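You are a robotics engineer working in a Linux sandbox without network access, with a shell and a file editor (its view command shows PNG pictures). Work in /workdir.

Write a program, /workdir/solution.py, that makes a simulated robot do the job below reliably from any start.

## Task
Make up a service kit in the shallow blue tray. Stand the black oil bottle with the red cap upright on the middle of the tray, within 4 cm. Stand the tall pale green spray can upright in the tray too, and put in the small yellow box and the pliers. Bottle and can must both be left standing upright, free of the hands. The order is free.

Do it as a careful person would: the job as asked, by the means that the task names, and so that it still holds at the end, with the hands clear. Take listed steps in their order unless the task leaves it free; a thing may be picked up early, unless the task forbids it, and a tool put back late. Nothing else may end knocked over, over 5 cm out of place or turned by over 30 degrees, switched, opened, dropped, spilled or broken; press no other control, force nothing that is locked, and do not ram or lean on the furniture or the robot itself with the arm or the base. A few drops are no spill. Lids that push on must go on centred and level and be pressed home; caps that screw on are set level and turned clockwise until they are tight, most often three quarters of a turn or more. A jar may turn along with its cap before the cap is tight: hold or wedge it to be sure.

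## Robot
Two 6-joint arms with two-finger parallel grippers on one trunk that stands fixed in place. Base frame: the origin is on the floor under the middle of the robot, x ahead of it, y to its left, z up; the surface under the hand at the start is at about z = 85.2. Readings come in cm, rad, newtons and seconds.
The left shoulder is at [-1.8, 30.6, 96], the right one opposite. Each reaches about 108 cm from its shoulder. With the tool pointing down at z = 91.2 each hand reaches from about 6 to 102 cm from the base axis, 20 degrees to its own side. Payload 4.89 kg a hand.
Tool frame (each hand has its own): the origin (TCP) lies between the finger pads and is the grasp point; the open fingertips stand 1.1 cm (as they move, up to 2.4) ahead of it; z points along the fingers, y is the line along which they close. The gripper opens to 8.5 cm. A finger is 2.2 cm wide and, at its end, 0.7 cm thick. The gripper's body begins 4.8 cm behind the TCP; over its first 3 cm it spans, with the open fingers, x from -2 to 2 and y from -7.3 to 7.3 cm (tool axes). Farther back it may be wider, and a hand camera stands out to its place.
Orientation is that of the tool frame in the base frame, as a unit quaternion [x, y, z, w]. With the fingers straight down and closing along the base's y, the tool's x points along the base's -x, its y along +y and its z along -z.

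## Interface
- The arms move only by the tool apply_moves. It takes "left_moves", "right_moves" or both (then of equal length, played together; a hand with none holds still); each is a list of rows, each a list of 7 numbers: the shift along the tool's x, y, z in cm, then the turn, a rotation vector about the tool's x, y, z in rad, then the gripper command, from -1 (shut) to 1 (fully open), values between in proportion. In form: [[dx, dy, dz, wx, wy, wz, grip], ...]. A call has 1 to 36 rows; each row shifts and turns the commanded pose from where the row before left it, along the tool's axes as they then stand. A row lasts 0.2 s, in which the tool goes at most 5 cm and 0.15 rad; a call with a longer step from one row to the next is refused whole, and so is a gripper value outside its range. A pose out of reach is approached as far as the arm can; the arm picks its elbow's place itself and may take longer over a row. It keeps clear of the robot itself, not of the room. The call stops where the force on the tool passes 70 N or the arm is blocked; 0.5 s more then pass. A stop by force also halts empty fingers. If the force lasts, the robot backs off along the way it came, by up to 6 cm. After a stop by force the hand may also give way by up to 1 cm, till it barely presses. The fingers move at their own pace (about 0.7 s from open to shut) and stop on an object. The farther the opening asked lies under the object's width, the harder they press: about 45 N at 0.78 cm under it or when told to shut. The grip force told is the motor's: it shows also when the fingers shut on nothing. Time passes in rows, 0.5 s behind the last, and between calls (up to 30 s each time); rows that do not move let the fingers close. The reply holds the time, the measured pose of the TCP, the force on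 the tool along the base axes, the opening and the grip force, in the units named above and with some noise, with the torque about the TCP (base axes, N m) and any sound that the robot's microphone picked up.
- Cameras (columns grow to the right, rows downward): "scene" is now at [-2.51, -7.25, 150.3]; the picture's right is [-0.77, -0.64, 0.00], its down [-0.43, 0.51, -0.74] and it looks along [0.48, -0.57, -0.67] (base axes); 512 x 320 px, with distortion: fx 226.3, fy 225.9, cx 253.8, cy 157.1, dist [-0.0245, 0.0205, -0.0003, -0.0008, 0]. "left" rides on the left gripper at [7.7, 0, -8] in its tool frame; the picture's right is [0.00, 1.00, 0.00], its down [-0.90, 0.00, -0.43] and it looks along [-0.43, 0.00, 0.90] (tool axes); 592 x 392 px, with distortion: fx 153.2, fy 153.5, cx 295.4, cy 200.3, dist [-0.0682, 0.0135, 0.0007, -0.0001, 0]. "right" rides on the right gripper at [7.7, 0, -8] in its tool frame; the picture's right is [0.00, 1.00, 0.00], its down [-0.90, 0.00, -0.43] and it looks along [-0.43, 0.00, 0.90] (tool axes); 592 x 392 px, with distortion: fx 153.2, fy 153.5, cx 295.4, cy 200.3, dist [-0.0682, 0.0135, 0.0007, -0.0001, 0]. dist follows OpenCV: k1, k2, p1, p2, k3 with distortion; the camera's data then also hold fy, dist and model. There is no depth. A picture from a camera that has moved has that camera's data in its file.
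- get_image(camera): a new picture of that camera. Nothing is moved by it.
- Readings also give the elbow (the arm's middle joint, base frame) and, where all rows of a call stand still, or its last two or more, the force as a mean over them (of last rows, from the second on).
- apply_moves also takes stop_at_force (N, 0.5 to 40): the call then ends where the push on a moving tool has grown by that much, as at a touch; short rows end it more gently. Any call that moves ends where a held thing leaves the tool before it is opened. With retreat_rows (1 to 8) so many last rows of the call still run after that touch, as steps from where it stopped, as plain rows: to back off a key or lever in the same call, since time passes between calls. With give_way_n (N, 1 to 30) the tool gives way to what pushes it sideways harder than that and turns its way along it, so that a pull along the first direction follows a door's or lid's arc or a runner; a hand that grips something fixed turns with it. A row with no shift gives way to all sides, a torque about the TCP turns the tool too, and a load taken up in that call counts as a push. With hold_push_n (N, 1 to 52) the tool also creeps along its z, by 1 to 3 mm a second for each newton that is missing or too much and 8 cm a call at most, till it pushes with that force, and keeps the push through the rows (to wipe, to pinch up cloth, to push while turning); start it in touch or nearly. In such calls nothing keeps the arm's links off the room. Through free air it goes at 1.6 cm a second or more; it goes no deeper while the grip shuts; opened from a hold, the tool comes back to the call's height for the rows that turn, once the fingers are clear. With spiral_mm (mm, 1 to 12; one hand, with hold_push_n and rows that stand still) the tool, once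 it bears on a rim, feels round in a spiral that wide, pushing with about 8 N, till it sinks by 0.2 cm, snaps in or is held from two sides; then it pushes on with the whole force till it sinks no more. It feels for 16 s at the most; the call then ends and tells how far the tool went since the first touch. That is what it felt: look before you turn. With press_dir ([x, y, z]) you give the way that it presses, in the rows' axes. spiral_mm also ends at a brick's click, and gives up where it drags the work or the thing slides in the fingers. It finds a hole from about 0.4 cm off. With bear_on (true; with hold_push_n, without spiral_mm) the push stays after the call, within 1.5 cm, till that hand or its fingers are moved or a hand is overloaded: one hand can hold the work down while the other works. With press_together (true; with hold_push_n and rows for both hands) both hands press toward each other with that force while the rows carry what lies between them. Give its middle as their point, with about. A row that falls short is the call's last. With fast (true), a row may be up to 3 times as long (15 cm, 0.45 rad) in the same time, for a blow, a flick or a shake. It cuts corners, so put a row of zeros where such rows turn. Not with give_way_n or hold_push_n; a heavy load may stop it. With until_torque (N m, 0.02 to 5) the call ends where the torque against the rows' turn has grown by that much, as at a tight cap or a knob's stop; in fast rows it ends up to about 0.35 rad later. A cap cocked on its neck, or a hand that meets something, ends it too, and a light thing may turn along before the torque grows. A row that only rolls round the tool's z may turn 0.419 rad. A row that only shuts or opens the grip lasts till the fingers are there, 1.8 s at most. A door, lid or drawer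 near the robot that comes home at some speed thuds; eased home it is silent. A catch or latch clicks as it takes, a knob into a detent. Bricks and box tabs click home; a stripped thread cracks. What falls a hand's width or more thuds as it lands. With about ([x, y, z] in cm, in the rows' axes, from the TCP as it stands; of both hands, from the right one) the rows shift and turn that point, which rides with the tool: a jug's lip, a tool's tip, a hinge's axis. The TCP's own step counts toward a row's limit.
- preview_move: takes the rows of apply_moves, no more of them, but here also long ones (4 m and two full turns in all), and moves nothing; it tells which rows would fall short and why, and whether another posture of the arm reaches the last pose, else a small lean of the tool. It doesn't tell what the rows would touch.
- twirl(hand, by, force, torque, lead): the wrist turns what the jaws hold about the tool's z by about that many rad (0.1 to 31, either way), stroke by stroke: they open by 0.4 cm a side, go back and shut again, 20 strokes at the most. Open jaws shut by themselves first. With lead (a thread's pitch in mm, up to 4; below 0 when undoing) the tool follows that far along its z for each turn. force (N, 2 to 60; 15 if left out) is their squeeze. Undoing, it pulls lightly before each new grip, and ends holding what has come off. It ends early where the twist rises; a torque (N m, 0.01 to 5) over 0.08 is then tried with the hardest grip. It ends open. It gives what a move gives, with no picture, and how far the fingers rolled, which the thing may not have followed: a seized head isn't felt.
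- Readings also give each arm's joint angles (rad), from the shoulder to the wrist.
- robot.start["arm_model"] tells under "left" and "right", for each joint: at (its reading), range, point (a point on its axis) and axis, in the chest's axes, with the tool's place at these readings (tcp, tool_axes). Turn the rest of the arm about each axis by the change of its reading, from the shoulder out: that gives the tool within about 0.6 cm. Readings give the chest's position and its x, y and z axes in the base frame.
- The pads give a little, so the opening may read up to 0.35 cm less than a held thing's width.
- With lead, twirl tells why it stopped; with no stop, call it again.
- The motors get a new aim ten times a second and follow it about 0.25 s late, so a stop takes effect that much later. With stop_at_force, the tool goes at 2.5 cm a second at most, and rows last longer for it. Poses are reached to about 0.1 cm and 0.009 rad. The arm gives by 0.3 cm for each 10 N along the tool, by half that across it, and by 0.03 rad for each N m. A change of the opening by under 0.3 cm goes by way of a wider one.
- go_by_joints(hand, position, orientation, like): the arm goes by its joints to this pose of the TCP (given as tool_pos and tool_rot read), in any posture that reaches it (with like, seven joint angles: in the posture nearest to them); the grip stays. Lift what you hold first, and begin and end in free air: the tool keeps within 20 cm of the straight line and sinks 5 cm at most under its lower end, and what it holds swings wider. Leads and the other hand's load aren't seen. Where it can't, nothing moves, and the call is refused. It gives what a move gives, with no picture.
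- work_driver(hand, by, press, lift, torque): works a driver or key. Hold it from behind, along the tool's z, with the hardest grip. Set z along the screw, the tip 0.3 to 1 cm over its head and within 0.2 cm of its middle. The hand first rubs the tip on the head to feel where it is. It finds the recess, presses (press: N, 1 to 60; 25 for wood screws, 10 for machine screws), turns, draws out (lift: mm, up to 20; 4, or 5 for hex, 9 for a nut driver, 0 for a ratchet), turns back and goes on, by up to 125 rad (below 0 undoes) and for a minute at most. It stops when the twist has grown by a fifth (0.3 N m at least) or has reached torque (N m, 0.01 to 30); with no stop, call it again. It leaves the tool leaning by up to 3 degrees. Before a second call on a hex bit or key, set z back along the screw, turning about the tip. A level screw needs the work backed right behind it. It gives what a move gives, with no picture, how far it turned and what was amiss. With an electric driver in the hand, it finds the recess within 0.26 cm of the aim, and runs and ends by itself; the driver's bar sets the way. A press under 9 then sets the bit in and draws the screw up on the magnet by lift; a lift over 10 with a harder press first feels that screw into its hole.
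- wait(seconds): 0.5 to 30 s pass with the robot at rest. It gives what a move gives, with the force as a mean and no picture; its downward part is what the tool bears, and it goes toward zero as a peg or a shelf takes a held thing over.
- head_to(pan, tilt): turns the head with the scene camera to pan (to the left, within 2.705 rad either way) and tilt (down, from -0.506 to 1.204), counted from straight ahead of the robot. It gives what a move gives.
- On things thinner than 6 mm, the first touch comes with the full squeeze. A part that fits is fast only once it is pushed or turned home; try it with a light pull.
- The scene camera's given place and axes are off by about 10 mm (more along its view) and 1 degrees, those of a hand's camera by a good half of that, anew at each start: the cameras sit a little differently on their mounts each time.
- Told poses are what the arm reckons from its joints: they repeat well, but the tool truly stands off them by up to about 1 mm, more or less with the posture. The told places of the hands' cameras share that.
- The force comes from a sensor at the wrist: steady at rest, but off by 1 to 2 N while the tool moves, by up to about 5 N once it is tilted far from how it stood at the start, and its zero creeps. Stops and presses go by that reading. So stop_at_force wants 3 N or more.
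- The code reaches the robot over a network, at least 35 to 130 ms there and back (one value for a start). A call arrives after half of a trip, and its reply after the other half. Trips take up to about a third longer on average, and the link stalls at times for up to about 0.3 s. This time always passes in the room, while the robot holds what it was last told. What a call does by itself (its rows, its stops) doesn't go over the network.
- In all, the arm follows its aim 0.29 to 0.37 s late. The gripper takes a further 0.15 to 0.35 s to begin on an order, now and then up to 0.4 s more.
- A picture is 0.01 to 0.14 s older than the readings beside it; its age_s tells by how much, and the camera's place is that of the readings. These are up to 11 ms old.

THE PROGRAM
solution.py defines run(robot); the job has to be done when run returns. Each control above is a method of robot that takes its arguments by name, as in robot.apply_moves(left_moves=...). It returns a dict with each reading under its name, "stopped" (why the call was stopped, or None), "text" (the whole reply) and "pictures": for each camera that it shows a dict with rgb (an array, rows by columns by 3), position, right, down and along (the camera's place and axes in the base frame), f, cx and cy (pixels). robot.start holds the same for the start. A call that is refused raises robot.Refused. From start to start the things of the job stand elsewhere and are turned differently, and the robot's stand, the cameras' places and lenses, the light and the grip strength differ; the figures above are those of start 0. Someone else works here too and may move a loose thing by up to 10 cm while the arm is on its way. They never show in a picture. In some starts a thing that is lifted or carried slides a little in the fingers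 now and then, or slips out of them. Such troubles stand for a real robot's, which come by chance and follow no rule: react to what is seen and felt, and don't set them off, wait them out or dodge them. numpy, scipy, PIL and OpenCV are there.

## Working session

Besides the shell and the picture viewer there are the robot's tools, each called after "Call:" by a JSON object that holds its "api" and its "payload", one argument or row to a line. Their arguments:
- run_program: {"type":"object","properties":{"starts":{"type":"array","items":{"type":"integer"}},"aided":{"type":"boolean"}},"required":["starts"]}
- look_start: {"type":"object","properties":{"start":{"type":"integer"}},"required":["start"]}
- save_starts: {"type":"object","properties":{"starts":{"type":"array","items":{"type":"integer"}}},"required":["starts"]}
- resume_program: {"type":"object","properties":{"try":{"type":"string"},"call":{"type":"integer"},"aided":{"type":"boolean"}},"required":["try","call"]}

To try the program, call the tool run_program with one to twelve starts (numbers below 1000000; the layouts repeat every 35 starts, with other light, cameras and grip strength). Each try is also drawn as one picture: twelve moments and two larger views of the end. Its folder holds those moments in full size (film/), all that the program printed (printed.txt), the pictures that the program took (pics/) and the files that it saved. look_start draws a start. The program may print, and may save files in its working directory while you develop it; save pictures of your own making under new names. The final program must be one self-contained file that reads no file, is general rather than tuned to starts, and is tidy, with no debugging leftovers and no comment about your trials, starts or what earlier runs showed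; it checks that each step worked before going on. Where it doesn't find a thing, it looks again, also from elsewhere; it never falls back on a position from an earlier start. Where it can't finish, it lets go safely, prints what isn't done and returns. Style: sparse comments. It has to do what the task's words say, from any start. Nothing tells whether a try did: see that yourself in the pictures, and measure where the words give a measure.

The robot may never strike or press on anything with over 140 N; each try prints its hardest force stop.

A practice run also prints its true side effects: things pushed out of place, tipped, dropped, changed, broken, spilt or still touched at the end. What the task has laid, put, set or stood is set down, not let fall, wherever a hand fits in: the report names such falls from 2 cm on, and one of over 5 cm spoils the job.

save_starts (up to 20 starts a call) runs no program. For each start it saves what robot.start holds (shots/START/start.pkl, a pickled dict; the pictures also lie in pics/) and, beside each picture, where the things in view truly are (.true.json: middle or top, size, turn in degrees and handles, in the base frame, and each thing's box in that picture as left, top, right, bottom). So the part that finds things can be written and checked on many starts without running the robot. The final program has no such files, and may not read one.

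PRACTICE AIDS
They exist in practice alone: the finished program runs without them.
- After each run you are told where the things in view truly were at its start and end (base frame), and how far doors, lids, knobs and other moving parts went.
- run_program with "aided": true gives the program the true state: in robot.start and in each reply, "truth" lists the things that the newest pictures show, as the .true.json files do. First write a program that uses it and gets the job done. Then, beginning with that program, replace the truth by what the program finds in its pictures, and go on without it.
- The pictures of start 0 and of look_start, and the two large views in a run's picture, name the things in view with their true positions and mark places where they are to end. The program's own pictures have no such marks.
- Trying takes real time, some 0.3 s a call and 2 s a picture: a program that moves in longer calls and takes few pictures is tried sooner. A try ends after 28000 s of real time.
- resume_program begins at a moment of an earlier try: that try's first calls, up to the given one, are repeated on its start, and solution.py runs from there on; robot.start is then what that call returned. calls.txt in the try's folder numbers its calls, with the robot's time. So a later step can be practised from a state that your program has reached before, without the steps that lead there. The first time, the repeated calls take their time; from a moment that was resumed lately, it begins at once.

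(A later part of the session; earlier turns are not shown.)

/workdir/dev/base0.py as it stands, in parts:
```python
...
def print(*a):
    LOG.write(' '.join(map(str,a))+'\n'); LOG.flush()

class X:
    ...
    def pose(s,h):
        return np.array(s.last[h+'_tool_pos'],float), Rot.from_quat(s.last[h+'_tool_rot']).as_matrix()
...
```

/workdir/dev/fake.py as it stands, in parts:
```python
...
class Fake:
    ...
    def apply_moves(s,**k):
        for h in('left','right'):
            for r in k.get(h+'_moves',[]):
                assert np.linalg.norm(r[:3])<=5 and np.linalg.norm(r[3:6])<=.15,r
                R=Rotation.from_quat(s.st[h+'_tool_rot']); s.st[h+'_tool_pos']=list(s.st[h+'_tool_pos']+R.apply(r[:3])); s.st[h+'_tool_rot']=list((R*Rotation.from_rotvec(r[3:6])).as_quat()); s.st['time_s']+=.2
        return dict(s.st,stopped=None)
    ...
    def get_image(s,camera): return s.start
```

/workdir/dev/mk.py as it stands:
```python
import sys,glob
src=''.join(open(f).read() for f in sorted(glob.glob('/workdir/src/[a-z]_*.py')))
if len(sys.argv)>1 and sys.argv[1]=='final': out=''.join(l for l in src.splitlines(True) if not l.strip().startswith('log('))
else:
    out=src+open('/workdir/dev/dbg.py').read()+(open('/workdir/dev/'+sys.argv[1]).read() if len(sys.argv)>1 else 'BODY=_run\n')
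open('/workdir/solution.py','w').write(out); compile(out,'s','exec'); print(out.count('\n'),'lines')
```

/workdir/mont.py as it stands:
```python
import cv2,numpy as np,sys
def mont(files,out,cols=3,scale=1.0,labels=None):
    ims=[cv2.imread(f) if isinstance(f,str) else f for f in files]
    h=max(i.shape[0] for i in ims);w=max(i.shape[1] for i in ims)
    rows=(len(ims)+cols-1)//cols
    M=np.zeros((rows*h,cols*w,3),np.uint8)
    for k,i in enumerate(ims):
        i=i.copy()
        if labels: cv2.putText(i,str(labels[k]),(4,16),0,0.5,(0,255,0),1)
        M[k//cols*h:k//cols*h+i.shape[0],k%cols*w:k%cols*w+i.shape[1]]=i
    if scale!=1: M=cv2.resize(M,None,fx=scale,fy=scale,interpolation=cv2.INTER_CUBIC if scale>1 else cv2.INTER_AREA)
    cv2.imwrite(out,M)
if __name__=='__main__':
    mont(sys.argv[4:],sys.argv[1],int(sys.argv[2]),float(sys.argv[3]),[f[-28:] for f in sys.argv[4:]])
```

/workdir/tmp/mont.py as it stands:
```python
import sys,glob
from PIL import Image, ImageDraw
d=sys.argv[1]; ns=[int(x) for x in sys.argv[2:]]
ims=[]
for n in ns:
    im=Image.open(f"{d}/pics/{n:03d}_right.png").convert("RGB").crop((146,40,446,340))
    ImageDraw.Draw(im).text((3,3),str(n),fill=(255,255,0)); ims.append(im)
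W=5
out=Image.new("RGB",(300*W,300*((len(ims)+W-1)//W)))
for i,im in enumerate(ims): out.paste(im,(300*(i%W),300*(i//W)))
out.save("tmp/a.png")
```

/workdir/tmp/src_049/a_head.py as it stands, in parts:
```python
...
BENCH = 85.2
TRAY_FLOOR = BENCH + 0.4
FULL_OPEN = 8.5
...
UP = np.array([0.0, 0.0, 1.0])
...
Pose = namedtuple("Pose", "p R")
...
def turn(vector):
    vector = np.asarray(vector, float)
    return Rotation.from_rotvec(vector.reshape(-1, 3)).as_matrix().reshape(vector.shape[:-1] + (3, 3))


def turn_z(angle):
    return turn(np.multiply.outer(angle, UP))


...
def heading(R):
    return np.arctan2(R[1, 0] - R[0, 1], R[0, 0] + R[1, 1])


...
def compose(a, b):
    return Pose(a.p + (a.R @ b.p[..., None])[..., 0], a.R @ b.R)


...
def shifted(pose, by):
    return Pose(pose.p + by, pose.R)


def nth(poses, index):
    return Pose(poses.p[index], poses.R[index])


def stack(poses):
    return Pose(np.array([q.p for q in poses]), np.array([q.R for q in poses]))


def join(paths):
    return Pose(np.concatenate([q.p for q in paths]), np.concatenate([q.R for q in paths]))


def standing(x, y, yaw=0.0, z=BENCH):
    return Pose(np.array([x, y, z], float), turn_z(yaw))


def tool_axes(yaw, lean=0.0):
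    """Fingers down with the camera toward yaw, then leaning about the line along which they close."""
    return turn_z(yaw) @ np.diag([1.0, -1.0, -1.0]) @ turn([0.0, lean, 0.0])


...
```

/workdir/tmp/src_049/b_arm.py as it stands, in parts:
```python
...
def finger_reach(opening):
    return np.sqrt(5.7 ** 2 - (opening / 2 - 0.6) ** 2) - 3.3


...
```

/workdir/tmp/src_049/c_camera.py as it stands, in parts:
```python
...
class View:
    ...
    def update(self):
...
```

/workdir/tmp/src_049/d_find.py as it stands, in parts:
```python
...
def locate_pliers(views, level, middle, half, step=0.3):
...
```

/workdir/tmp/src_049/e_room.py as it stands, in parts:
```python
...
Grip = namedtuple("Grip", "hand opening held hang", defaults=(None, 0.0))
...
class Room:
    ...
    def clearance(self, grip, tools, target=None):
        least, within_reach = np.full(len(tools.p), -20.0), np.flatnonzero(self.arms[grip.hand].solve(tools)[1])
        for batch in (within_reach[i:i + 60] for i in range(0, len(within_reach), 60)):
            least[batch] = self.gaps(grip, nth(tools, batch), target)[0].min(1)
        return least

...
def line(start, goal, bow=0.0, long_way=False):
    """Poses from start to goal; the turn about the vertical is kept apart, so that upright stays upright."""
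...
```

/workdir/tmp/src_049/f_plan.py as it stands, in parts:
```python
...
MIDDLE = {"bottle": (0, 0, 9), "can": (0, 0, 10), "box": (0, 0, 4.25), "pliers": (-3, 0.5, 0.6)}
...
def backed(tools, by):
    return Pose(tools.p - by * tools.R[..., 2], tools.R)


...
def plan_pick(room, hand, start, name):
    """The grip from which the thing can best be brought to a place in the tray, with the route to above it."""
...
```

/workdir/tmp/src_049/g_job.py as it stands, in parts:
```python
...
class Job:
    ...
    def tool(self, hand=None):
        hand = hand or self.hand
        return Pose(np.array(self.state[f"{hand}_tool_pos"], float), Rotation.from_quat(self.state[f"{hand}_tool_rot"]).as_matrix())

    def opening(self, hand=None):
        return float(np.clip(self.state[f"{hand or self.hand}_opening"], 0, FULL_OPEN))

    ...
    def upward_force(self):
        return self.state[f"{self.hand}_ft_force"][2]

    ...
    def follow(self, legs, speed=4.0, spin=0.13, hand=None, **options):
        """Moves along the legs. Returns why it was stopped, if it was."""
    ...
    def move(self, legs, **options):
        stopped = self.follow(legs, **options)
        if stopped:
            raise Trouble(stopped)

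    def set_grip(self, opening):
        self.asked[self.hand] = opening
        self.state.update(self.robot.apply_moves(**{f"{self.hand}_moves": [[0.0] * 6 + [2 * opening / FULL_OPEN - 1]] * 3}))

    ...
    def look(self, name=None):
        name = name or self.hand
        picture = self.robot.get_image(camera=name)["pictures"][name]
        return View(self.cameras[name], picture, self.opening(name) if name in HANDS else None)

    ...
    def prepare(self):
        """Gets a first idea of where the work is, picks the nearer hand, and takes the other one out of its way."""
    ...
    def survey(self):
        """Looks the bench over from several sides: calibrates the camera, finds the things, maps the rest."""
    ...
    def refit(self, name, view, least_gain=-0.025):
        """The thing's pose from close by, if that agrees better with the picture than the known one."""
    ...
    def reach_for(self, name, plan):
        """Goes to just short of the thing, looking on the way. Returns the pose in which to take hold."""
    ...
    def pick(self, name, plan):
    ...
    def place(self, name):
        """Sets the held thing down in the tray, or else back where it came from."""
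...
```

View /workdir/tmp/a.png

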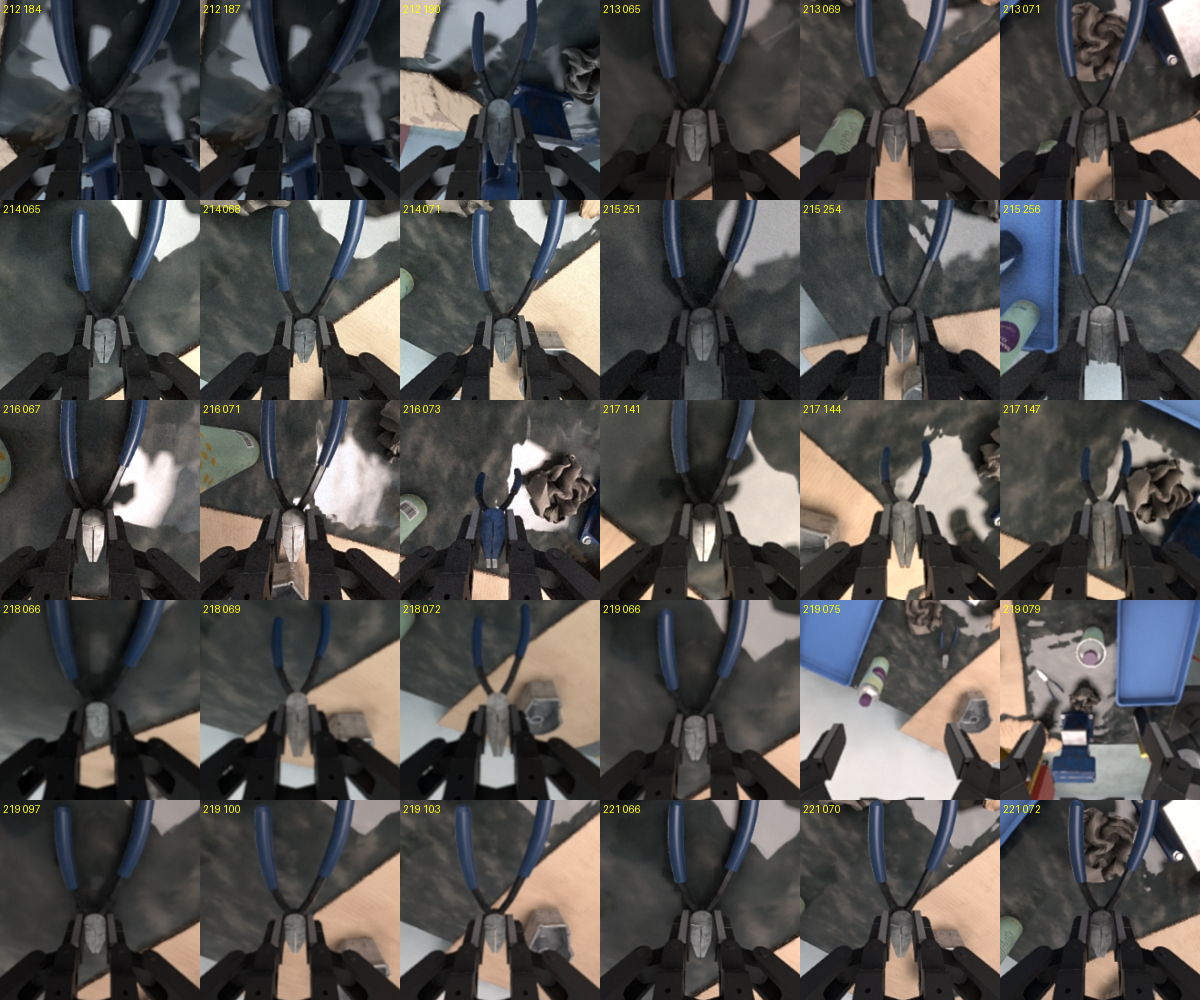

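```bash
cd /workdir && cat > dev/x_grip.py <<'E'
TESTS=[(0.1,0,0,1.5),(0.1,0,8,1.5),(0.1,0,-8,1.5),(0.1,0,16,1.5),(0.1,0,-16,1.5),(0.1,0,16,0),(0.1,0,-16,0),(0.1,0,8,0),(0.1,0,-8,0),
       (-0.5,0,0,1.5),(0.7,0,0,1.5),(1.3,0,0,1.5),(-1.0,0,0,1.5),(-4.8,-1.75,0,1.5),(-4.8,-1.75,16,1.5),(-4.8,-1.75,-16,1.5)]
def still(job,n=5):
    r=job.robot.apply_moves(**{f"{job.hand}_moves":[[0.0]*6+[2*job.asked[job.hand]/FULL_OPEN-1]]*n}); job.state.update(r)
    return np.array(r[job.hand+'_ft_force']),np.array(r[job.hand+'_moment'])
def BODY(robot):
    job=Job(robot); job.prepare(); job.survey(); h=job.hand; room=job.room
    plan=plan_pick(room,h,job.tool(),'pliers'); job.reach_for('pliers',plan)
    side=np.sign(plan.tool.R[:,0]@room.things['pliers'].R[:,0]); print('side',side)
    for x,y,lean,deep in TESTS:
        def tool_for(pose):
            point=pose.p+pose.R@(x,y,0.6); base=standing(*point[:2],heading(pose.R),BENCH+0.1)
            A=[tool_axes(yaw,np.radians(lean)) for yaw in (0,np.pi)]; A=max(A,key=lambda a:a[0,0]*side); al=A[:,2]
            return compose(base,Pose(1.1*np.hypot(*al[:2])*UP+deep*al*[1,1,0]-finger_reach(2.0 if y==0 else 1.1)*al,A)),point
        try:
            t,_=tool_for(room.things['pliers']); job.asked[h]=4.8 if y==0 else 3.2
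            gap=room.clearance(Grip(h,4.8),stack([t,backed(t,5)]),'pliers').min()
            if gap<-0.5: print('skip',x,y,lean,gap); continue
            job.move([line(job.tool(),backed(t,5))],speed=2)
            room.things['pliers']=job.refit('pliers',job.look()); t,point=tool_for(room.things['pliers'])
            job.move([line(job.tool(),backed(t,5))],speed=2)
            job.move([line(job.tool(),t)],speed=1.0,stop_at_force=6)
            F0,M0=still(job); job.set_grip(0.0); o=job.opening(); gf=job.state[h+'_grip_force']
            up=shifted(job.tool(),1.0*UP); job.move([line(job.tool(),up)],speed=.5); F1,M1=still(job); job.look()
            c=point+UP; ax=np.cross(UP,-room.things['pliers'].R[:,0]); out=[]
            def mom(F,M): return float((M-M0+np.cross((job.tool().p-c)/100,F-F0))@ax)
            out.append(mom(F1,M1))
            for a in (0.2,0.3):
                Rr=turn(a*ax); job.move([line(job.tool(),Pose(c+Rr@(up.p-c),Rr@up.R))],speed=.5,spin=.04); out.append(mom(*still(job)))
            job.look()
            Rr=turn(.2*ax); job.move([line(job.tool(),Pose(c+Rr@(up.p-c)-.7*UP,Rr@up.R))],speed=.5,spin=.04)
            print('x %.1f y %.1f lean %d deep %.1f toward-tip %.2f open %.2f gf %.0f W %.2f'%(x,y,lean,deep,t.R[:,2]@room.things['pliers'].R[:,0],o,gf,F0[2]-F1[2]),'M',np.round(out,3))
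            job.set_grip(4.0 if y==0 else 2.8); job.move([line(job.tool(),backed(job.tool(),5))],speed=1.5)
        except Trouble as e:
            print('TROUBLE',x,y,lean,e); job.set_grip(4.0); job.follow([line(job.tool(),backed(job.tool(),5))],speed=1.5)
E
python dev/mk.py x_grip.py; grep -n "def tool_axes" -A6 src/*.py; grep -n "def heading" -A3 src/*.py
```

```text
1861 lines
src/a_head.py:91:def tool_axes(yaw, lean=0.0):
src/a_head.py-92-    """Fingers down with the camera toward yaw, then leaning about the line along which they close."""
src/a_head.py-93-    return turn_z(yaw) @ np.diag([1.0, -1.0, -1.0]) @ turn([0.0, lean, 0.0])
src/a_head.py-94-
src/a_head.py-95-
src/a_head.py-96-def lean_of(R):
src/a_head.py-97-    return np.arccos(np.clip(R[..., 2, 2], -1, 1))
src/a_head.py:50:def heading(R):
src/a_head.py-51-    return np.arctan2(R[1, 0] - R[0, 1], R[0, 0] + R[1, 1])
src/a_head.py-52-
src/a_head.py-53-
```

Call:
{"api": "run_program", "payload": {
  "starts": [213]
}}

```text
start 213: the program ran to its end; ended at 518 s after 320 calls; force stops 2, the hardest at 91 N; side effects: none; picture: runs/050_start213/film.png
truly, at the start (base frame, cm): motor oil bottle middle [50.0, -31.0, 96.3], turned 90.0 degrees; blue tray top [34.0, -53.3, 85.6], turned 92.0 degrees; parts cleaner can middle [74.2, -76.0, 95.7], turned 35.0 degrees; yellow spark plug box middle [34.2, -23.9, 89.4], turned -124.0 degrees; blue parts tray middle [34.0, -53.3, 87.1], turned 92.0 degrees; blue pliers middle [73.0, -55.0, 85.7], turned -180.0 degrees; lid middle [50.0, -31.0, 106.7], turned 90.0 degrees; oily rag middle [59.1, -51.2, 89.5], turned 130.0 degrees; spray button middle [74.2, -76.0, 107.6], slid to -0.0 (shut 0.0, open 0.3); sliding vice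 jaw middle [63.0, -24.3, 96.0], slid to 0.8 (shut 0.0, open 8.0); pliers handle middle [71.4, -56.7, 85.7], turned to -0.0 degrees (shut 0.0, open 32.0); vice handle middle [61.6, -15.0, 86.3], turned to 576.0 degrees (shut 0.0, open 5760.0)
truly, at the end (base frame, cm): motor oil bottle middle [50.0, -31.0, 96.3], turned 90.0 degrees; blue tray top [34.0, -53.3, 85.6], turned 92.0 degrees; parts cleaner can middle [74.2, -76.0, 95.7], turned 35.0 degrees; yellow spark plug box middle [34.2, -23.9, 89.4], turned -124.0 degrees; blue parts tray middle [34.0, -53.3, 87.1], turned 92.0 degrees; blue pliers middle [72.8, -54.8, 85.7], turned 169.0 degrees; pliers handle middle [70.9, -56.3, 85.7], turned to -0.0 degrees (shut 0.0, open 32.0); oily rag middle [58.6, -51.2, 89.5], turned 127.0 degrees; spray button middle [74.2, -76.0, 107.6], slid to -0.0 (shut 0.0, open 0.3); sliding vice jaw middle [63.0, -24.3, 96.0], slid to 0.8 (shut 0.0, open 8.0); lid middle [50.0, -31.0, 106.7], turned 90.0 degrees; torn carton flap middle [89.8, -29.9, 90.9], turned 90.0 degrees; flywheel cover middle [98.7, -72.6, 89.0], turned 128.0 degrees; vice handle middle [61.6, -15.0, 86.3], turned to 576.0 degrees (shut 0.0, open 5760.0)
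truly, parts that move: spray button slides from 0 (shut) to 3 (open) mm: -0 at the start, -0 to -0 on the way, -0 at the end; sliding vice jaw slides from 0 (shut) to 80 (open) mm: 8 at the start, 8 to 8 on the way, 8 at the end; pliers handle turns from 0 (shut) to 32 (open) degrees: -0 at the start, -0 to 4.6 on the way, -0 at the end; vice handle turns from 0 (shut) to 5760 (open) degrees: 576 at the start, 576 to 576 on the way, 576 at the end
side -1.0
x 0.1 y 0.0 lean 0 deep 1.5 toward-tip 0.00 open 1.89 gf 27 W 2.60 M [-0.04  -0.243 -0.282]
x 0.1 y 0.0 lean 8 deep 1.5 toward-tip -0.14 open 1.89 gf 26 W 1.70 M [ 0.21  -0.096 -0.069]
x 0.1 y 0.0 lean -8 deep 1.5 toward-tip 0.14 open 1.89 gf 27 W 2.70 M [ 0.138 -0.151 -0.108]
x 0.1 y 0.0 lean 16 deep 1.5 toward-tip -0.28 open 1.89 gf 27 W 1.30 M [ 0.014 -0.421 -0.316]
x 0.1 y 0.0 lean -16 deep 1.5 toward-tip 0.28 open 1.89 gf 27 W 2.20 M [ 0.079 -0.04  -0.12 ]
x 0.1 y 0.0 lean 16 deep 0.0 toward-tip -0.28 open 1.89 gf 27 W 2.70 M [ 0.035 -0.303 -0.182]
x 0.1 y 0.0 lean -16 deep 0.0 toward-tip 0.28 open 1.89 gf 27 W 2.30 M [ 0.066 -0.128 -0.159]
x 0.1 y 0.0 lean 8 deep 0.0 toward-tip -0.14 open 1.89 gf 26 W 2.80 M [-0.045 -0.223 -0.368]
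x 0.1 y 0.0 lean -8 deep 0.0 toward-tip 0.14 open 1.89 gf 27 W 2.40 M [ 0.039 -0.133 -0.184]
x -0.5 y 0.0 lean 0 deep 1.5 toward-tip 0.00 open 1.89 gf 27 W 2.70 M [ 0.037 -0.253 -0.335]
x 0.7 y 0.0 lean 0 deep 1.5 toward-tip 0.00 open 1.89 gf 27 W 2.60 M [ 0.068 -0.112 -0.227]
x 1.3 y 0.0 lean 0 deep 1.5 toward-tip 0.00 open 1.89 gf 27 W 2.60 M [-0.02  -0.178 -0.256]
x -1.0 y 0.0 lean 0 deep 1.5 toward-tip 0.00 open 1.89 gf 27 W 2.90 M [ 0.183 -0.13  -0.224]
x -4.8 y -1.8 lean 0 deep 1.5 toward-tip 0.00 open 1.08 gf 27 W 2.70 M [ 0.067 -0.096 -0.255]
x -4.8 y -1.8 lean 16 deep 1.5 toward-tip -0.28 open 1.08 gf 26 W 2.10 M [-0.151 -0.192 -0.436]
x -4.8 y -1.8 lean -16 deep 1.5 toward-tip 0.28 open 1.08 gf 27 W 3.10 M [-0.033 -0.337 -0.622]
TROUBLE -4.8 -1.75 -16 stopped in row 6 (right hand): the force on the tool passed its limit at 80 N (the readings are from after the stop); the commanded pose is now the measured one
```

```bash
cd /workdir && cat > dev/x_grip.py <<'E'
TESTS=[(0.1,0,0,1.5),(0.1,0,8,1.5),(0.1,0,-8,1.5),(0.1,0,24,1.5),(0.1,0,-24,1.5),(0.1,0,24,0),(0.1,0,-24,0),
       (-0.6,0,0,1.5),(0.8,0,0,1.5),(-4.9,-1.75,0,1.5),(-4.9,-1.75,16,0),(-4.9,-1.75,-16,0)]
def truth(job):
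    r=job.robot.get_image(camera=job.hand)
    return {t['name']:t for t in r['truth']}.get('blue pliers')
def BODY(robot):
    job=Job(robot); job.prepare(); job.survey(); h=job.hand; room=job.room
    plan=plan_pick(room,h,job.tool(),'pliers'); job.reach_for('pliers',plan)
    side=np.sign(plan.tool.R[:,0]@room.things['pliers'].R[:,0]); print('side',side)
    for x,y,lean,deep in TESTS:
        w=1.89 if y==0 else 1.08
        def tool_for(pose):
            point=pose.p+pose.R@(x,y,0.6); base=standing(*point[:2],heading(pose.R),BENCH+0.1)
            A=[tool_axes(yaw,np.radians(lean)) for yaw in (0,np.pi)]; A=max(A,key=lambda a:a[0,0]*side); al=A[:,2]
            return compose(base,Pose(1.1*np.hypot(*al[:2])*UP+deep*al*[1,1,0]-finger_reach(w+.1)*al,A))
        try:
            t=tool_for(room.things['pliers']); job.asked[h]=4.8 if y==0 else 3.0
            gap=room.clearance(Grip(h,4.8),stack([t,backed(t,5)]),'pliers').min()
            if gap<-0.5: print('skip',x,y,lean,gap); continue
            job.move([line(job.tool(),backed(t,5))],speed=2)
            room.things['pliers']=job.refit('pliers',job.look()); t=tool_for(room.things['pliers'])
            job.move([line(job.tool(),backed(t,5))],speed=2)
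            job.move([line(job.tool(),t)],speed=1.0,stop_at_force=6); out=[]
            for ask in (0,w-.3,w-.18):
                F0=job.upward_force(); job.set_grip(ask); gf=job.state[h+'_grip_force']; F=job.upward_force()-F0; z0=job.tool().p[2]
                job.move([line(job.tool(),shifted(t,UP))],speed=.5); job.move([line(job.tool(),shifted(t,4*UP))],speed=2.5)
                job.state.update(robot.wait(seconds=2)); tr=truth(job); sag=85.7+job.tool().p[2]-t.p[2]-tr['centre'][2]
                out.append('gf %.0f/%.0f Fz %.0f sag %.1f'%(gf,job.state[h+'_grip_force'],F,sag))
                job.move([line(job.tool(),shifted(t,.15*UP))],speed=.6,stop_at_force=15); job.set_grip(w+1.5); job.move([line(job.tool(),t)],speed=.5)
                if sag>.5: break
            print('x %.1f y %.1f lean %d deep %.1f:'%(x,y,lean,deep),' | '.join(out))
            job.move([line(job.tool(),backed(job.tool(),5))],speed=1.5)
        except Trouble as e:
            print('TROUBLE',x,y,lean,str(e)[:60]); job.set_grip(w+1.5); job.follow([line(job.tool(),backed(job.tool(),5))],speed=1.5)
E
python dev/mk.py x_grip.py
```

```text
1860 lines
```

Call:
{"api": "run_program", "payload": {
  "starts": [213,215],
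  "aided": true
}}

```text
start 213: the program ran to its end; ended at 398 s after 236 calls; force stops 0; side effects: none; picture: runs/051_start213/film.png
truly, at the start (base frame, cm): motor oil bottle middle [50.0, -31.0, 96.3], turned 90.0 degrees; blue tray top [34.0, -53.3, 85.6], turned 92.0 degrees; parts cleaner can middle [74.2, -76.0, 95.7], turned 35.0 degrees; yellow spark plug box middle [34.2, -23.9, 89.4], turned -124.0 degrees; blue parts tray middle [34.0, -53.3, 87.1], turned 92.0 degrees; blue pliers middle [73.0, -55.0, 85.7], turned -180.0 degrees; lid middle [50.0, -31.0, 106.7], turned 90.0 degrees; oily rag middle [59.1, -51.2, 89.5], turned 130.0 degrees; spray button middle [74.2, -76.0, 107.6], slid to -0.0 (shut 0.0, open 0.3); sliding vice jaw middle [63.0, -24.3, 96.0], slid to 0.8 (shut 0.0, open 8.0); pliers handle middle [71.4, -56.7, 85.7], turned to -0.0 degrees (shut 0.0, open 32.0); vice handle middle [61.6, -15.0, 86.3], turned to 576.0 degrees (shut 0.0, open 5760.0)
truly, at the end (base frame, cm): motor oil bottle middle [50.0, -31.0, 96.3], turned 90.0 degrees; blue tray top [34.0, -53.3, 85.6], turned 92.0 degrees; parts cleaner can middle [74.2, -76.0, 95.7], turned 35.0 degrees; yellow spark plug box middle [34.2, -23.9, 89.4], turned -124.0 degrees; blue parts tray middle [34.0, -53.3, 87.1], turned 92.0 degrees; blue pliers middle [73.7, -54.4, 85.7], turned 153.0 degrees; pliers handle middle [71.3, -55.4, 85.7], turned to 6.5 degrees (shut 0.0, open 32.0); oily rag middle [59.1, -51.2, 89.5], turned 130.0 degrees; spray button middle [74.2, -76.0, 107.6], slid to -0.0 (shut 0.0, open 0.3); sliding vice jaw middle [63.0, -24.3, 96.0], slid to 0.8 (shut 0.0, open 8.0); flywheel cover middle [98.7, -72.6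, 89.0], turned 128.0 degrees; torn carton flap middle [89.8, -29.9, 90.9], turned 90.0 degrees; lid middle [50.0, -31.0, 106.7], turned 90.0 degrees; vice handle middle [61.6, -15.0, 86.3], turned to 576.0 degrees (shut 0.0, open 5760.0)
truly, parts that move: spray button slides from 0 (shut) to 3 (open) mm: -0 at the start, -0 to -0 on the way, -0 at the end; sliding vice jaw slides from 0 (shut) to 80 (open) mm: 8 at the start, 8 to 8 on the way, 8 at the end; pliers handle turns from 0 (shut) to 32 (open) degrees: -0 at the start, -0 to 25 on the way, 6.5 at the end; vice handle turns from 0 (shut) to 5760 (open) degrees: 576 at the start, 576 to 576 on the way, 576 at the end
side -1.0
x 0.1 y 0.0 lean 0 deep 1.5: gf 27/27 Fz -0 sag 0.1 | gf 8/8 Fz 0 sag 1.4
x 0.1 y 0.0 lean 8 deep 1.5: gf 27/26 Fz 0 sag 0.0 | gf 9/9 Fz -0 sag 1.4
x 0.1 y 0.0 lean -8 deep 1.5: gf 27/27 Fz 0 sag 1.3
x 0.1 y 0.0 lean 24 deep 1.5: gf 27/27 Fz 0 sag 1.4
x 0.1 y 0.0 lean -24 deep 1.5: gf 26/27 Fz 0 sag 1.3
x 0.1 y 0.0 lean 24 deep 0.0: gf 27/27 Fz 0 sag 1.3
x 0.1 y 0.0 lean -24 deep 0.0: gf 27/27 Fz -0 sag 1.4
x -0.6 y 0.0 lean 0 deep 1.5: gf 27/27 Fz 4 sag 0.0 | gf 9/9 Fz 0 sag 1.3
x 0.8 y 0.0 lean 0 deep 1.5: gf 27/27 Fz 0 sag -0.1 | gf 9/8 Fz -1 sag 1.4
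x -4.9 y -1.8 lean 0 deep 1.5: gf 26/27 Fz 0 sag -0.1 | gf 7/7 Fz 0 sag 3.2
TROUBLE -4.9 -1.75 16 stopped in row 6 (right hand): the held thing left the tool;
skip -4.9 -1.75 -16 -3.068666160106659

start 215: the program ran to its end; ended at 198 s after 121 calls; force stops 0; side effects: none; picture: runs/051_start215/film.png
truly, at the start (base frame, cm): motor oil bottle middle [40.9, -28.2, 96.3], turned -76.0 degrees; blue tray top [34.9, -66.2, 85.6], turned -89.0 degrees; parts cleaner can middle [62.0, -73.3, 95.7], turned -138.0 degrees; yellow spark plug box middle [32.5, -36.7, 89.4], turned 178.0 degrees; blue parts tray middle [34.9, -66.2, 87.1], turned -89.0 degrees; blue pliers middle [73.0, -55.0, 85.7], turned -180.0 degrees; spray button middle [62.0, -73.3, 107.6], slid to -0.0 (shut 0.0, open 0.3); lid middle [40.9, -28.2, 106.7], turned -76.0 degrees; oily rag middle [59.1, -51.2, 89.5], turned 130.0 degrees; sliding vice jaw middle [63.0, -24.3, 96.0], slid to 0.8 (shut 0.0, open 8.0); vice handle middle [61.6, -15.0, 86.3], turned to 576.0 degrees (shut 0.0, open 5760.0); pliers handle middle [71.4, -56.7, 85.7], turned to -0.0 degrees (shut 0.0, open 32.0)
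truly, at the end (base frame, cm): motor oil bottle middle [40.9, -28.2, 96.3], turned -76.0 degrees; blue tray top [34.9, -66.2, 85.6], turned -89.0 degrees; parts cleaner can middle [62.0, -73.3, 95.7], turned -138.0 degrees; yellow spark plug box middle [32.5, -36.7, 89.4], turned 178.0 degrees; blue parts tray middle [34.9, -66.2, 87.1], turned -89.0 degrees; blue pliers middle [72.1, -61.4, 85.7], turned 146.0 degrees; pliers handle middle [68.9, -62.6, 85.7], turned to 22.1 degrees (shut 0.0, open 32.0); oily rag middle [59.1, -51.2, 89.5], turned 130.0 degrees; sliding vice jaw middle [63.0, -24.3, 96.0], slid to 0.8 (shut 0.0, open 8.0); flywheel cover middle [98.7, -72.6, 89.0], turned 128.0 degrees; torn carton flap middle [89.7, -30.0, 90.9], turned 90.0 degrees; lid middle [40.9, -28.2, 106.7], turned -76.0 degrees
truly, parts that move: spray button slides from 0 (shut) to 3 (open) mm: -0 at the start, -0 to -0 on the way, -0 at the end; sliding vice jaw slides from 0 (shut) to 80 (open) mm: 8 at the start, 8 to 8 on the way, 8 at the end; vice handle turns from 0 (shut) to 5760 (open) degrees: 576 at the start, 576 to 576 on the way, 576 at the end; pliers handle turns from 0 (shut) to 32 (open) degrees: -0 at the start, -0 to 32 on the way, 22.1 at the end
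side -1.0
TROUBLE 0.1 0 0 stopped in row 7 (right hand): the force on the tool changed
skip 0.1 0 8 -2.0686618651068143
x 0.1 y 0.0 lean -8 deep 1.5: gf 30/30 Fz 0 sag 1.3
skip 0.1 0 24 -1.2090791718647418
x 0.1 y 0.0 lean -24 deep 1.5: gf 30/30 Fz 1 sag 1.3
skip 0.1 0 24 -0.9227414962326985
x 0.1 y 0.0 lean -24 deep 0.0: gf 30/30 Fz -0 sag 1.3
skip -0.6 0 0 -1.1075792244470157
skip 0.8 0 0 -2.037242582712925
TROUBLE -4.9 -1.75 0 stopped in row 4 (right hand): the held thing left the tool;
skip -4.9 -1.75 16 -0.7531827638637372
x -4.9 y -1.8 lean -16 deep 0.0: gf 30/30 Fz 1 sag 2.4
```

```bash
cd /workdir && python - <<'E'
s=open('dev/x_grip.py').read()
a=s.index('TESTS='); b=s.index('def truth')
s=s[:a]+"TESTS=[(0.1,0,0,0),(-1.0,0,0,0),(-1.5,0,0,0),(-2.0,0,0,0),(-2.5,0,0,0),(-3.0,0,0,0),(-1.5,0,24,0),(-1.5,0,-24,0),(-2.2,0,24,0),(-2.2,0,-24,0),(-3,0,24,0),(-3,0,-24,0)]\n"+s[b:]
s=s.replace("w=1.89 if y==0 else 1.08","w=max(1.89,-x*.9+1)")
s=s.replace("job.asked[h]=4.8 if y==0 else 3.0","job.asked[h]=w+2.6")
s=s.replace("for ask in (0,w-.3,w-.18):","for ask in (None,.5,.3):")
s=s.replace("job.set_grip(ask); gf","job.set_grip(0 if ask is None else w-ask); w=w if ask else job.opening(); gf")
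s=s.replace("'gf %.0f/%.0f Fz %.0f sag %.1f'%(gf,job.state[h+'_grip_force'],F,sag)","'o %.2f/%.2f gf %.0f Fz %.0f sag %.1f at %s'%(w,job.opening(),job.state[h+'_grip_force'],F,sag,np.round(((np.array(tr['centre'])-job.tool().p-finger_reach(w)*t.R[:,2])@room.things['pliers'].R)[0],1))")
s=s.replace("if sag>.5: break","if abs(sag)>.5: break")
s=s.replace("job.move([line(job.tool(),shifted(t,.15*UP))],speed=.6,stop_at_force=15); job.set_grip(w+1.5); job.move([line(job.tool(),t)],speed=.5)","job.follow([line(job.tool(),shifted(t,.15*UP))],speed=.6,stop_at_force=15); job.set_grip(w+1.5); job.follow([line(job.tool(),t)],speed=.5,stop_at_force=8)")
s=s.replace("if gap<-0.5","if gap<-1.0")
open('dev/x_grip.py','w').write(s)
E
python dev/mk.py x_grip.py
```

```text
1859 lines
```

Call:
{"api": "run_program", "payload": {
  "starts": [213],
  "aided": true
}}

```text
start 213: the program ran to its end; ended at 328 s after 193 calls; force stops 0; side effects: none; picture: runs/052_start213/film.png
truly, at the start (base frame, cm): motor oil bottle middle [50.0, -31.0, 96.3], turned 90.0 degrees; blue tray top [34.0, -53.3, 85.6], turned 92.0 degrees; parts cleaner can middle [74.2, -76.0, 95.7], turned 35.0 degrees; yellow spark plug box middle [34.2, -23.9, 89.4], turned -124.0 degrees; blue parts tray middle [34.0, -53.3, 87.1], turned 92.0 degrees; blue pliers middle [73.0, -55.0, 85.7], turned -180.0 degrees; lid middle [50.0, -31.0, 106.7], turned 90.0 degrees; oily rag middle [59.1, -51.2, 89.5], turned 130.0 degrees; spray button middle [74.2, -76.0, 107.6], slid to -0.0 (shut 0.0, open 0.3); sliding vice jaw middle [63.0, -24.3, 96.0], slid to 0.8 (shut 0.0, open 8.0); pliers handle middle [71.4, -56.7, 85.7], turned to -0.0 degrees (shut 0.0, open 32.0); vice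 handle middle [61.6, -15.0, 86.3], turned to 576.0 degrees (shut 0.0, open 5760.0)
truly, at the end (base frame, cm): motor oil bottle middle [50.0, -31.0, 96.3], turned 90.0 degrees; blue tray top [34.0, -53.3, 85.6], turned 92.0 degrees; parts cleaner can middle [74.2, -76.0, 95.7], turned 35.0 degrees; yellow spark plug box middle [34.2, -23.9, 89.4], turned -124.0 degrees; blue parts tray middle [34.0, -53.3, 87.1], turned 92.0 degrees; blue pliers middle [67.0, -48.2, 85.7], turned -116.0 degrees; pliers handle middle [67.9, -50.4, 85.7], turned to 0.9 degrees (shut 0.0, open 32.0); oily rag middle [56.4, -52.9, 89.5], turned 118.0 degrees; sliding vice jaw middle [63.0, -24.3, 96.0], slid to 0.8 (shut 0.0, open 8.0); torn carton flap middle [90.0, -29.7, 90.9], turned 89.0 degrees; lid middle [50.0, -31.0, 106.7], turned 90.0 degrees; spray button middle [74.2, -76.0, 107.6], slid to -0.0 (shut 0.0, open 0.3); vice handle middle [61.6, -15.0, 86.3], turned to 576.0 degrees (shut 0.0, open 5760.0); flywheel cover middle [98.7, -72.6, 89.0], turned 128.0 degrees
truly, parts that move: spray button slides from 0 (shut) to 3 (open) mm: -0 at the start, -0 to -0 on the way, -0 at the end; sliding vice jaw slides from 0 (shut) to 80 (open) mm: 8 at the start, 8 to 8 on the way, 8 at the end; pliers handle turns from 0 (shut) to 32 (open) degrees: -0 at the start, -0 to 1.5 on the way, 0.9 at the end; vice handle turns from 0 (shut) to 5760 (open) degrees: 576 at the start, 576 to 576 on the way, 576 at the end
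side -1.0
x 0.1 y 0.0 lean 0 deep 0.0: o 1.89/1.89 gf 27 Fz 0 sag 0.2 at -3.5 | o 1.89/1.89 gf 13 Fz 0 sag 1.3 at -3.3
x -1.0 y 0.0 lean 0 deep 0.0: o 1.89/1.89 gf 27 Fz 1 sag -0.0 at -3.3 | o 1.89/1.89 gf 13 Fz -0 sag 1.3 at -3.3
x -1.5 y 0.0 lean 0 deep 0.0: o 1.89/1.89 gf 27 Fz 2 sag -0.1 at -3.3 | o 1.89/1.89 gf 12 Fz -0 sag 1.3 at -3.1
x -2.0 y 0.0 lean 0 deep 0.0: o 1.89/1.89 gf 26 Fz 1 sag 0.1 at -3.3 | o 1.89/1.89 gf 13 Fz 0 sag 1.4 at -3.1
x -2.5 y 0.0 lean 0 deep 0.0: o 2.08/2.08 gf 27 Fz 1 sag 1.3 at -3.0
x -3.0 y 0.0 lean 0 deep 0.0: o 4.24/4.24 gf 27 Fz 0 sag -0.0 at -1.1 | o 4.24/4.29 gf 13 Fz 0 sag 0.0 at -0.9 | o 4.24/4.29 gf 9 Fz 0 sag 0.1 at -1.0
TROUBLE -1.5 0 24 stopped in row 4 (right hand): the held thing left the tool;
skip -1.5 0 -24 -1.2488054275512694
skip -2.2 0 24 -1.0172725558280944
skip -2.2 0 -24 -1.6668021768331527
x -3.0 y 0.0 lean 24 deep 0.0: o 0.00/0.00 gf 22 Fz 19 sag 3.2 at -0.5
skip -3 0 -24 -2.0989483833312987
```

```bash
cd /workdir && cat > dev/x_grip.py <<'E'
TESTS=[(-3.0,0),(-3.6,0),(-4.2,0),(-4.8,0),(-5.5,0),(-6.5,0),(-3.6,16),(-3.6,-16),(-4.6,16),(-4.6,-16),(-3.6,32),(-3.6,-32),(-4.6,32),(-4.6,-32)]
_grips=grips
def grips(name,pose):
    t,c=_grips(name,pose); k=t.R[:,2,2]<-.999; return nth(t,k),c[k]
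def places(room,name,pose):
    tray=room.things['tray']; R=turn_z(np.arange(2)*np.pi+heading(tray.R)); return Pose((tray.p-R@MIDDLE[name])*[1,1,0]+TRAY_FLOOR*UP,R),np.zeros(2)
def truth(job):
    r=job.robot.get_image(camera=job.hand)
    return {t['name']:t for t in r['truth']}.get('blue pliers')
def BODY(robot):
    job=Job(robot); job.prepare(); job.survey(); h=job.hand; room=job.room
    plan=plan_pick(room,h,job.tool(),'pliers'); job.pick('pliers',plan); job.place('pliers')
    side=np.sign(job.tool().R[:,0]@room.things['pliers'].R[:,0]); print('side',side)
    for x,lean in TESTS:
        w=4.3+(-x-3)*.45
        def tool_for(pose):
            point=pose.p+pose.R@(x,0.15+.1*(-x-3),0.6); base=standing(*point[:2],heading(pose.R),TRAY_FLOOR+0.1)
            A=[tool_axes(yaw,np.radians(lean)) for yaw in (0,np.pi)]; A=max(A,key=lambda a:a[0,0]*side); al=A[:,2]
            return compose(base,Pose(1.1*np.hypot(*al[:2])*UP-finger_reach(w)*al,A))
        try:
            t=tool_for(room.things['pliers']); job.asked[h]=min(w+2.4,8.5)
            gap=room.clearance(Grip(h,job.asked[h]),stack([t,backed(t,7)]),'pliers').min()
            if gap<-1: print('skip',x,lean,gap); continue
            job.move([line(job.tool(),backed(t,7))],speed=2)
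            room.things['pliers']=locate_pliers([job.look()],job.level,room.things['pliers'].p,6).pose; t=tool_for(room.things['pliers'])
            job.move([line(job.tool(),backed(t,7))],speed=2)
            job.move([line(job.tool(),t)],speed=1.0,stop_at_force=6); out=[]
            for ask in (None,.33,.2):
                F0=job.upward_force(); job.set_grip(0 if ask is None else w-ask); w=w if ask else job.opening(); F=job.upward_force()-F0
                job.move([line(job.tool(),shifted(t,UP))],speed=.5); job.move([line(job.tool(),shifted(t,4*UP))],speed=2.5)
                job.state.update(robot.wait(seconds=2)); tr=truth(job); sag=86.1+job.tool().p[2]-t.p[2]-tr['centre'][2]
                out.append('o %.2f/%.2f gf %.0f Fz %.0f sag %.1f at %s'%(w,job.opening(),job.state[h+'_grip_force'],F,sag,np.round(((np.array(tr['centre'])-job.tool().p-finger_reach(w)*t.R[:,2])@room.things['pliers'].R)[0],1)))
                job.follow([line(job.tool(),shifted(t,.15*UP))],speed=.6,stop_at_force=15); job.set_grip(w+1.5); job.follow([line(job.tool(),t)],speed=.5,stop_at_force=8)
                if abs(sag)>.5: break
            print('x %.1f lean %d tip %.1f:'%(x,lean,t.R[:,2]@room.things['pliers'].R[:,0]),' | '.join(out))
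            job.move([line(job.tool(),backed(job.tool(),7))],speed=1.5)
        except Trouble as e:
            print('TROUBLE',x,lean,out,str(e)[:60]); job.set_grip(w+1.5); job.follow([line(job.tool(),backed(job.tool(),7))],speed=1.5)
            room.things['pliers']=locate_pliers([job.look()],job.level,room.things['pliers'].p,9).pose
E
python dev/mk.py x_grip.py
```

```text
1865 lines
```

Call:
{"api": "run_program", "payload": {
  "starts": [213],
  "aided": true
}}

```text
start 213: the program ran to its end; ended at 175 s after 107 calls; force stops 0; side effects: none; picture: runs/053_start213/film.png
truly, at the start (base frame, cm): motor oil bottle middle [50.0, -31.0, 96.3], turned 90.0 degrees; blue tray top [34.0, -53.3, 85.6], turned 92.0 degrees; parts cleaner can middle [74.2, -76.0, 95.7], turned 35.0 degrees; yellow spark plug box middle [34.2, -23.9, 89.4], turned -124.0 degrees; blue parts tray middle [34.0, -53.3, 87.1], turned 92.0 degrees; blue pliers middle [73.0, -55.0, 85.7], turned -180.0 degrees; lid middle [50.0, -31.0, 106.7], turned 90.0 degrees; oily rag middle [59.1, -51.2, 89.5], turned 130.0 degrees; spray button middle [74.2, -76.0, 107.6], slid to -0.0 (shut 0.0, open 0.3); sliding vice jaw middle [63.0, -24.3, 96.0], slid to 0.8 (shut 0.0, open 8.0); pliers handle middle [71.4, -56.7, 85.7], turned to -0.0 degrees (shut 0.0, open 32.0); vice handle middle [61.6, -15.0, 86.3], turned to 576.0 degrees (shut 0.0, open 5760.0)
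truly, at the end (base frame, cm): motor oil bottle middle [50.0, -31.0, 96.3], turned 90.0 degrees; blue tray top [34.0, -53.3, 85.6], turned 92.0 degrees; parts cleaner can middle [74.2, -76.0, 95.7], turned 35.0 degrees; yellow spark plug box middle [34.2, -23.9, 89.4], turned -124.0 degrees; blue parts tray middle [34.0, -53.3, 87.1], turned 92.0 degrees; blue pliers middle [31.7, -56.6, 86.1], turned -40.0 degrees; pliers handle middle [34.2, -56.2, 86.1], turned to 3.8 degrees (shut 0.0, open 32.0); oily rag middle [59.1, -51.2, 89.5], turned 130.0 degrees; lid middle [50.0, -31.0, 106.7], turned 90.0 degrees; sliding vice jaw middle [63.0, -24.3, 96.0], slid to 0.8 (shut 0.0, open 8.0)
truly, parts that move: spray button slides from 0 (shut) to 3 (open) mm: -0 at the start, -0 to -0 on the way, -0 at the end; sliding vice jaw slides from 0 (shut) to 80 (open) mm: 8 at the start, 8 to 8 on the way, 8 at the end; pliers handle turns from 0 (shut) to 32 (open) degrees: -0 at the start, -0 to 4.7 on the way, 3.8 at the end; vice handle turns from 0 (shut) to 5760 (open) degrees: 576 at the start, 576 to 576 on the way, 576 at the end
side -1.0
skip -3.0 0 -1.0120256682898485
skip -3.6 0 -1.1358294487933722
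skip -4.2 0 -1.2528672314696248
skip -4.8 0 -1.3632931054297337
skip -5.5 0 -1.4840002481130792
skip -6.5 0 -1.641855406697467
TROUBLE -3.6 16 [] stopped in row 4 (right hand): the held thing left the tool;
skip -3.6 -16 -2.21536917018284
TROUBLE -4.6 16 [] stopped in row 4 (right hand): the held thing left the tool;
skip -4.6 -16 -2.5055280887928912
TROUBLE -3.6 32 [] stopped in row 1 (right hand): the held thing left the tool;
skip -3.6 -32 -2.7294592103002
TROUBLE -4.6 32 [] stopped in row 4 (right hand): the held thing left the tool;
skip -4.6 -32 -2.74185096086795
```

```bash
cd /workdir && tail -62 runs/053_start213/log.txt | cut -c1-150 | grep -v "^slide\|^labels" | head -44; ls runs/053_start213/pics | grep right.png | cut -c1-3 | tail -12 | tr '\n' ' '; python tmp/mont.py runs/053_start213 $(ls runs/053_start213/pics | grep right.png | cut -c1-3 | tail -10 | sed 's/^0*//')
```

```text
refit pliers 1.87 [-0.01, -0.08, 0.0] -0.0
#51 t=82.0 apply r 3  p [74.23, -58.51, 87.69] o 1.89 F [0.12, -0.09, 1.12] q1 -0.43  
grip pliers 1.89 27.0
#52 t=83.8 apply r 5 {'stop_at_force': 25} p [74.24, -58.51, 88.68] o 1.89 F [0.0, -0.5, -2.0] q1 -0.43  
#53 pic 20 right 
carry -0.37 [34.47, -50.07, 88.09] 18.0
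heights [1.0, 2.9, 4.9, 6.8, 8.7, 10.7, 12.6, 14.5, 16.5, 18.4, 18.4, 18.4, 18.4, 18.4, 18.4, 18.4, 18.4, 18.4, 18.4, 18.4, 18.4, 18.4, 18.4, 18.4, 18
#55 t=87.0 apply r 9  p [74.3, -58.6, 106.11] o 1.89 F [-0.3, -0.2, -2.4] q1 -0.43  
#56 pic 21 right SLID pliers [0.1, -0.0, -0.3] tilt 8
#57 t=90.1 apply r 11  p [62.1, -50.44, 106.05] o 1.89 F [0.3, -0.7, -2.0] q1 -0.39  
#58 pic 22 right SLID pliers [0.0, 0.0, -0.4] tilt 11
#59 t=93.4 apply r 11  p [48.79, -47.9, 106.04] o 1.89 F [0.4, 0.0, -1.2] q1 -0.45  
#60 pic 23 right SLID pliers [0.1, 0.0, -0.5] tilt 12
#61 t=96.5 apply r 11  p [34.54, -50.04, 106.03] o 1.89 F [0.6, -0.4, -2.0] q1 -0.75  
#62 pic 24 right SLID pliers [-0.1, 0.1, -0.6] tilt 14
backers box 1 [0.76]
#63 t=98.6 apply r 5  p [34.47, -50.07, 101.19] o 1.89 F [0.0, -0.3, -1.5] q1 -0.76  
#64 pic 25 right SLID pliers [-0.0, 0.1, -0.6] tilt 14
#65 t=104.1 apply r 23 {'stop_at_force': 4} p [34.46, -50.03, 92.86] o 1.89 F [0.3, -0.1, -1.5] q1 -0.75  
#66 t=107.8 apply r 23 {'stop_at_force': 4} p [34.48, -50.02, 88.14] o 1.89 F [0.1, -0.4, 1.0] q1 -0.75 stopped in row 15 (right hand): the force on t
down [0.01, 0.05, 0.05]
#67 t=109.6 apply r 3  p [34.48, -50.01, 88.14] o 3.83 F [-0.09, 0.0, 1.35] q1 -0.75  
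#68 t=111.8 apply r 7  p [34.45, -50.12, 95.22] o 3.83 F [0.7, -0.1, 0.1] q1 -0.75  
#69 pic 26 right pliers [33.3, -53.6, 86.1] -34.0; handle [35.6, -53.1, 86.1] 
#70 t=113.8 apply r 5  p [34.36, -51.33, 94.81] o 7.05 F [0.4, -1.0, 1.2] q1 -0.59  
#71 pic 27 right 
#72 t=115.2 apply r 1  p [34.19, -51.09, 94.71] o 7.05 F [0.6, -0.9, 0.9] q1 -0.58  
#73 t=118.9 apply r 9 {'stop_at_force': 6} p [34.41, -53.04, 88.1] o 7.05 F [0.5, -1.5, 1.0] q1 -0.65  
#74 t=120.8 apply r 3  p [34.37, -52.99, 89.03] o 0.0 F [-1.18, 0.4, 16.88] q1 -0.64  
#75 t=121.8 apply r 1  p [34.38, -53.01, 89.03] o 0.0 F [-1.1, 1.7, 25.7] q1 -0.65  
#76 t=123.3 apply r 4  p [34.32, -53.12, 89.68] o 0.0 F [0.5, -1.7, 1.0] q1 -0.65 stopped in row 4 (right hand): the held thing left the tool; the com
#77 t=125.1 apply r 3  p [34.31, -53.08, 89.7] o 1.49 F [0.08, -1.14, 1.0] q1 -0.65  
#78 t=127.3 apply r 7  p [34.22, -51.13, 96.43] o 1.49 F [0.5, -1.1, 0.3] q1 -0.59  
#79 pic 28 right pliers [33.9, -54.0, 86.1] -36.0; handle [36.2, -53.5, 86.1] 
#80 t=129.3 apply r 4  p [34.81, -53.0, 94.73] o 7.48 F [0.1, -1.5, 1.2] q1 -0.63  
#81 pic 29 right 
#82 t=130.7 apply r 1  p [34.9, -53.06, 94.63] o 7.48 F [0.4, -1.0, 1.0] q1 -0.63  
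#83 t=134.4 apply r 9 {'stop_at_force': 6} p [34.88, -54.95, 88.05] o 7.48 F [0.8, -0.7, 1.2] q1 -0.69  
#84 t=137.1 apply r 3  p [35.01, -54.92, 88.76] o 3.89 F [1.55, 2.16, 13.88] q1 -0.69  
#85 t=138.1 apply r 1  p [35.02, -55.15, 89.07] o 0.32 F [-0.2, 5.5, 33.0] q1 -0.69  
#86 t=139.5 apply r 4  p [34.74, -55.0, 89.71] o 0.0 F [0.4, -1.0, 0.5] q1 -0.69 stopped in row 4 (right hand): the held thing left the tool; the comm
#87 t=141.7 apply r 3  p [34.71, -54.95, 89.72] o 5.4 F [0.67, -1.14, 1.16] q1 -0.69  
#88 t=143.9 apply r 7  p [34.71, -53.01, 96.46] o 5.4 F [-0.2, -1.1, 0.2] q1 -0.63  
#89 pic 30 right pliers [31.6, -54.6, 86.1] -38.0; handle [34.1, -54.1, 86.1] 
074 076 079 086 088 098 100 110 112 120 123 131 
```

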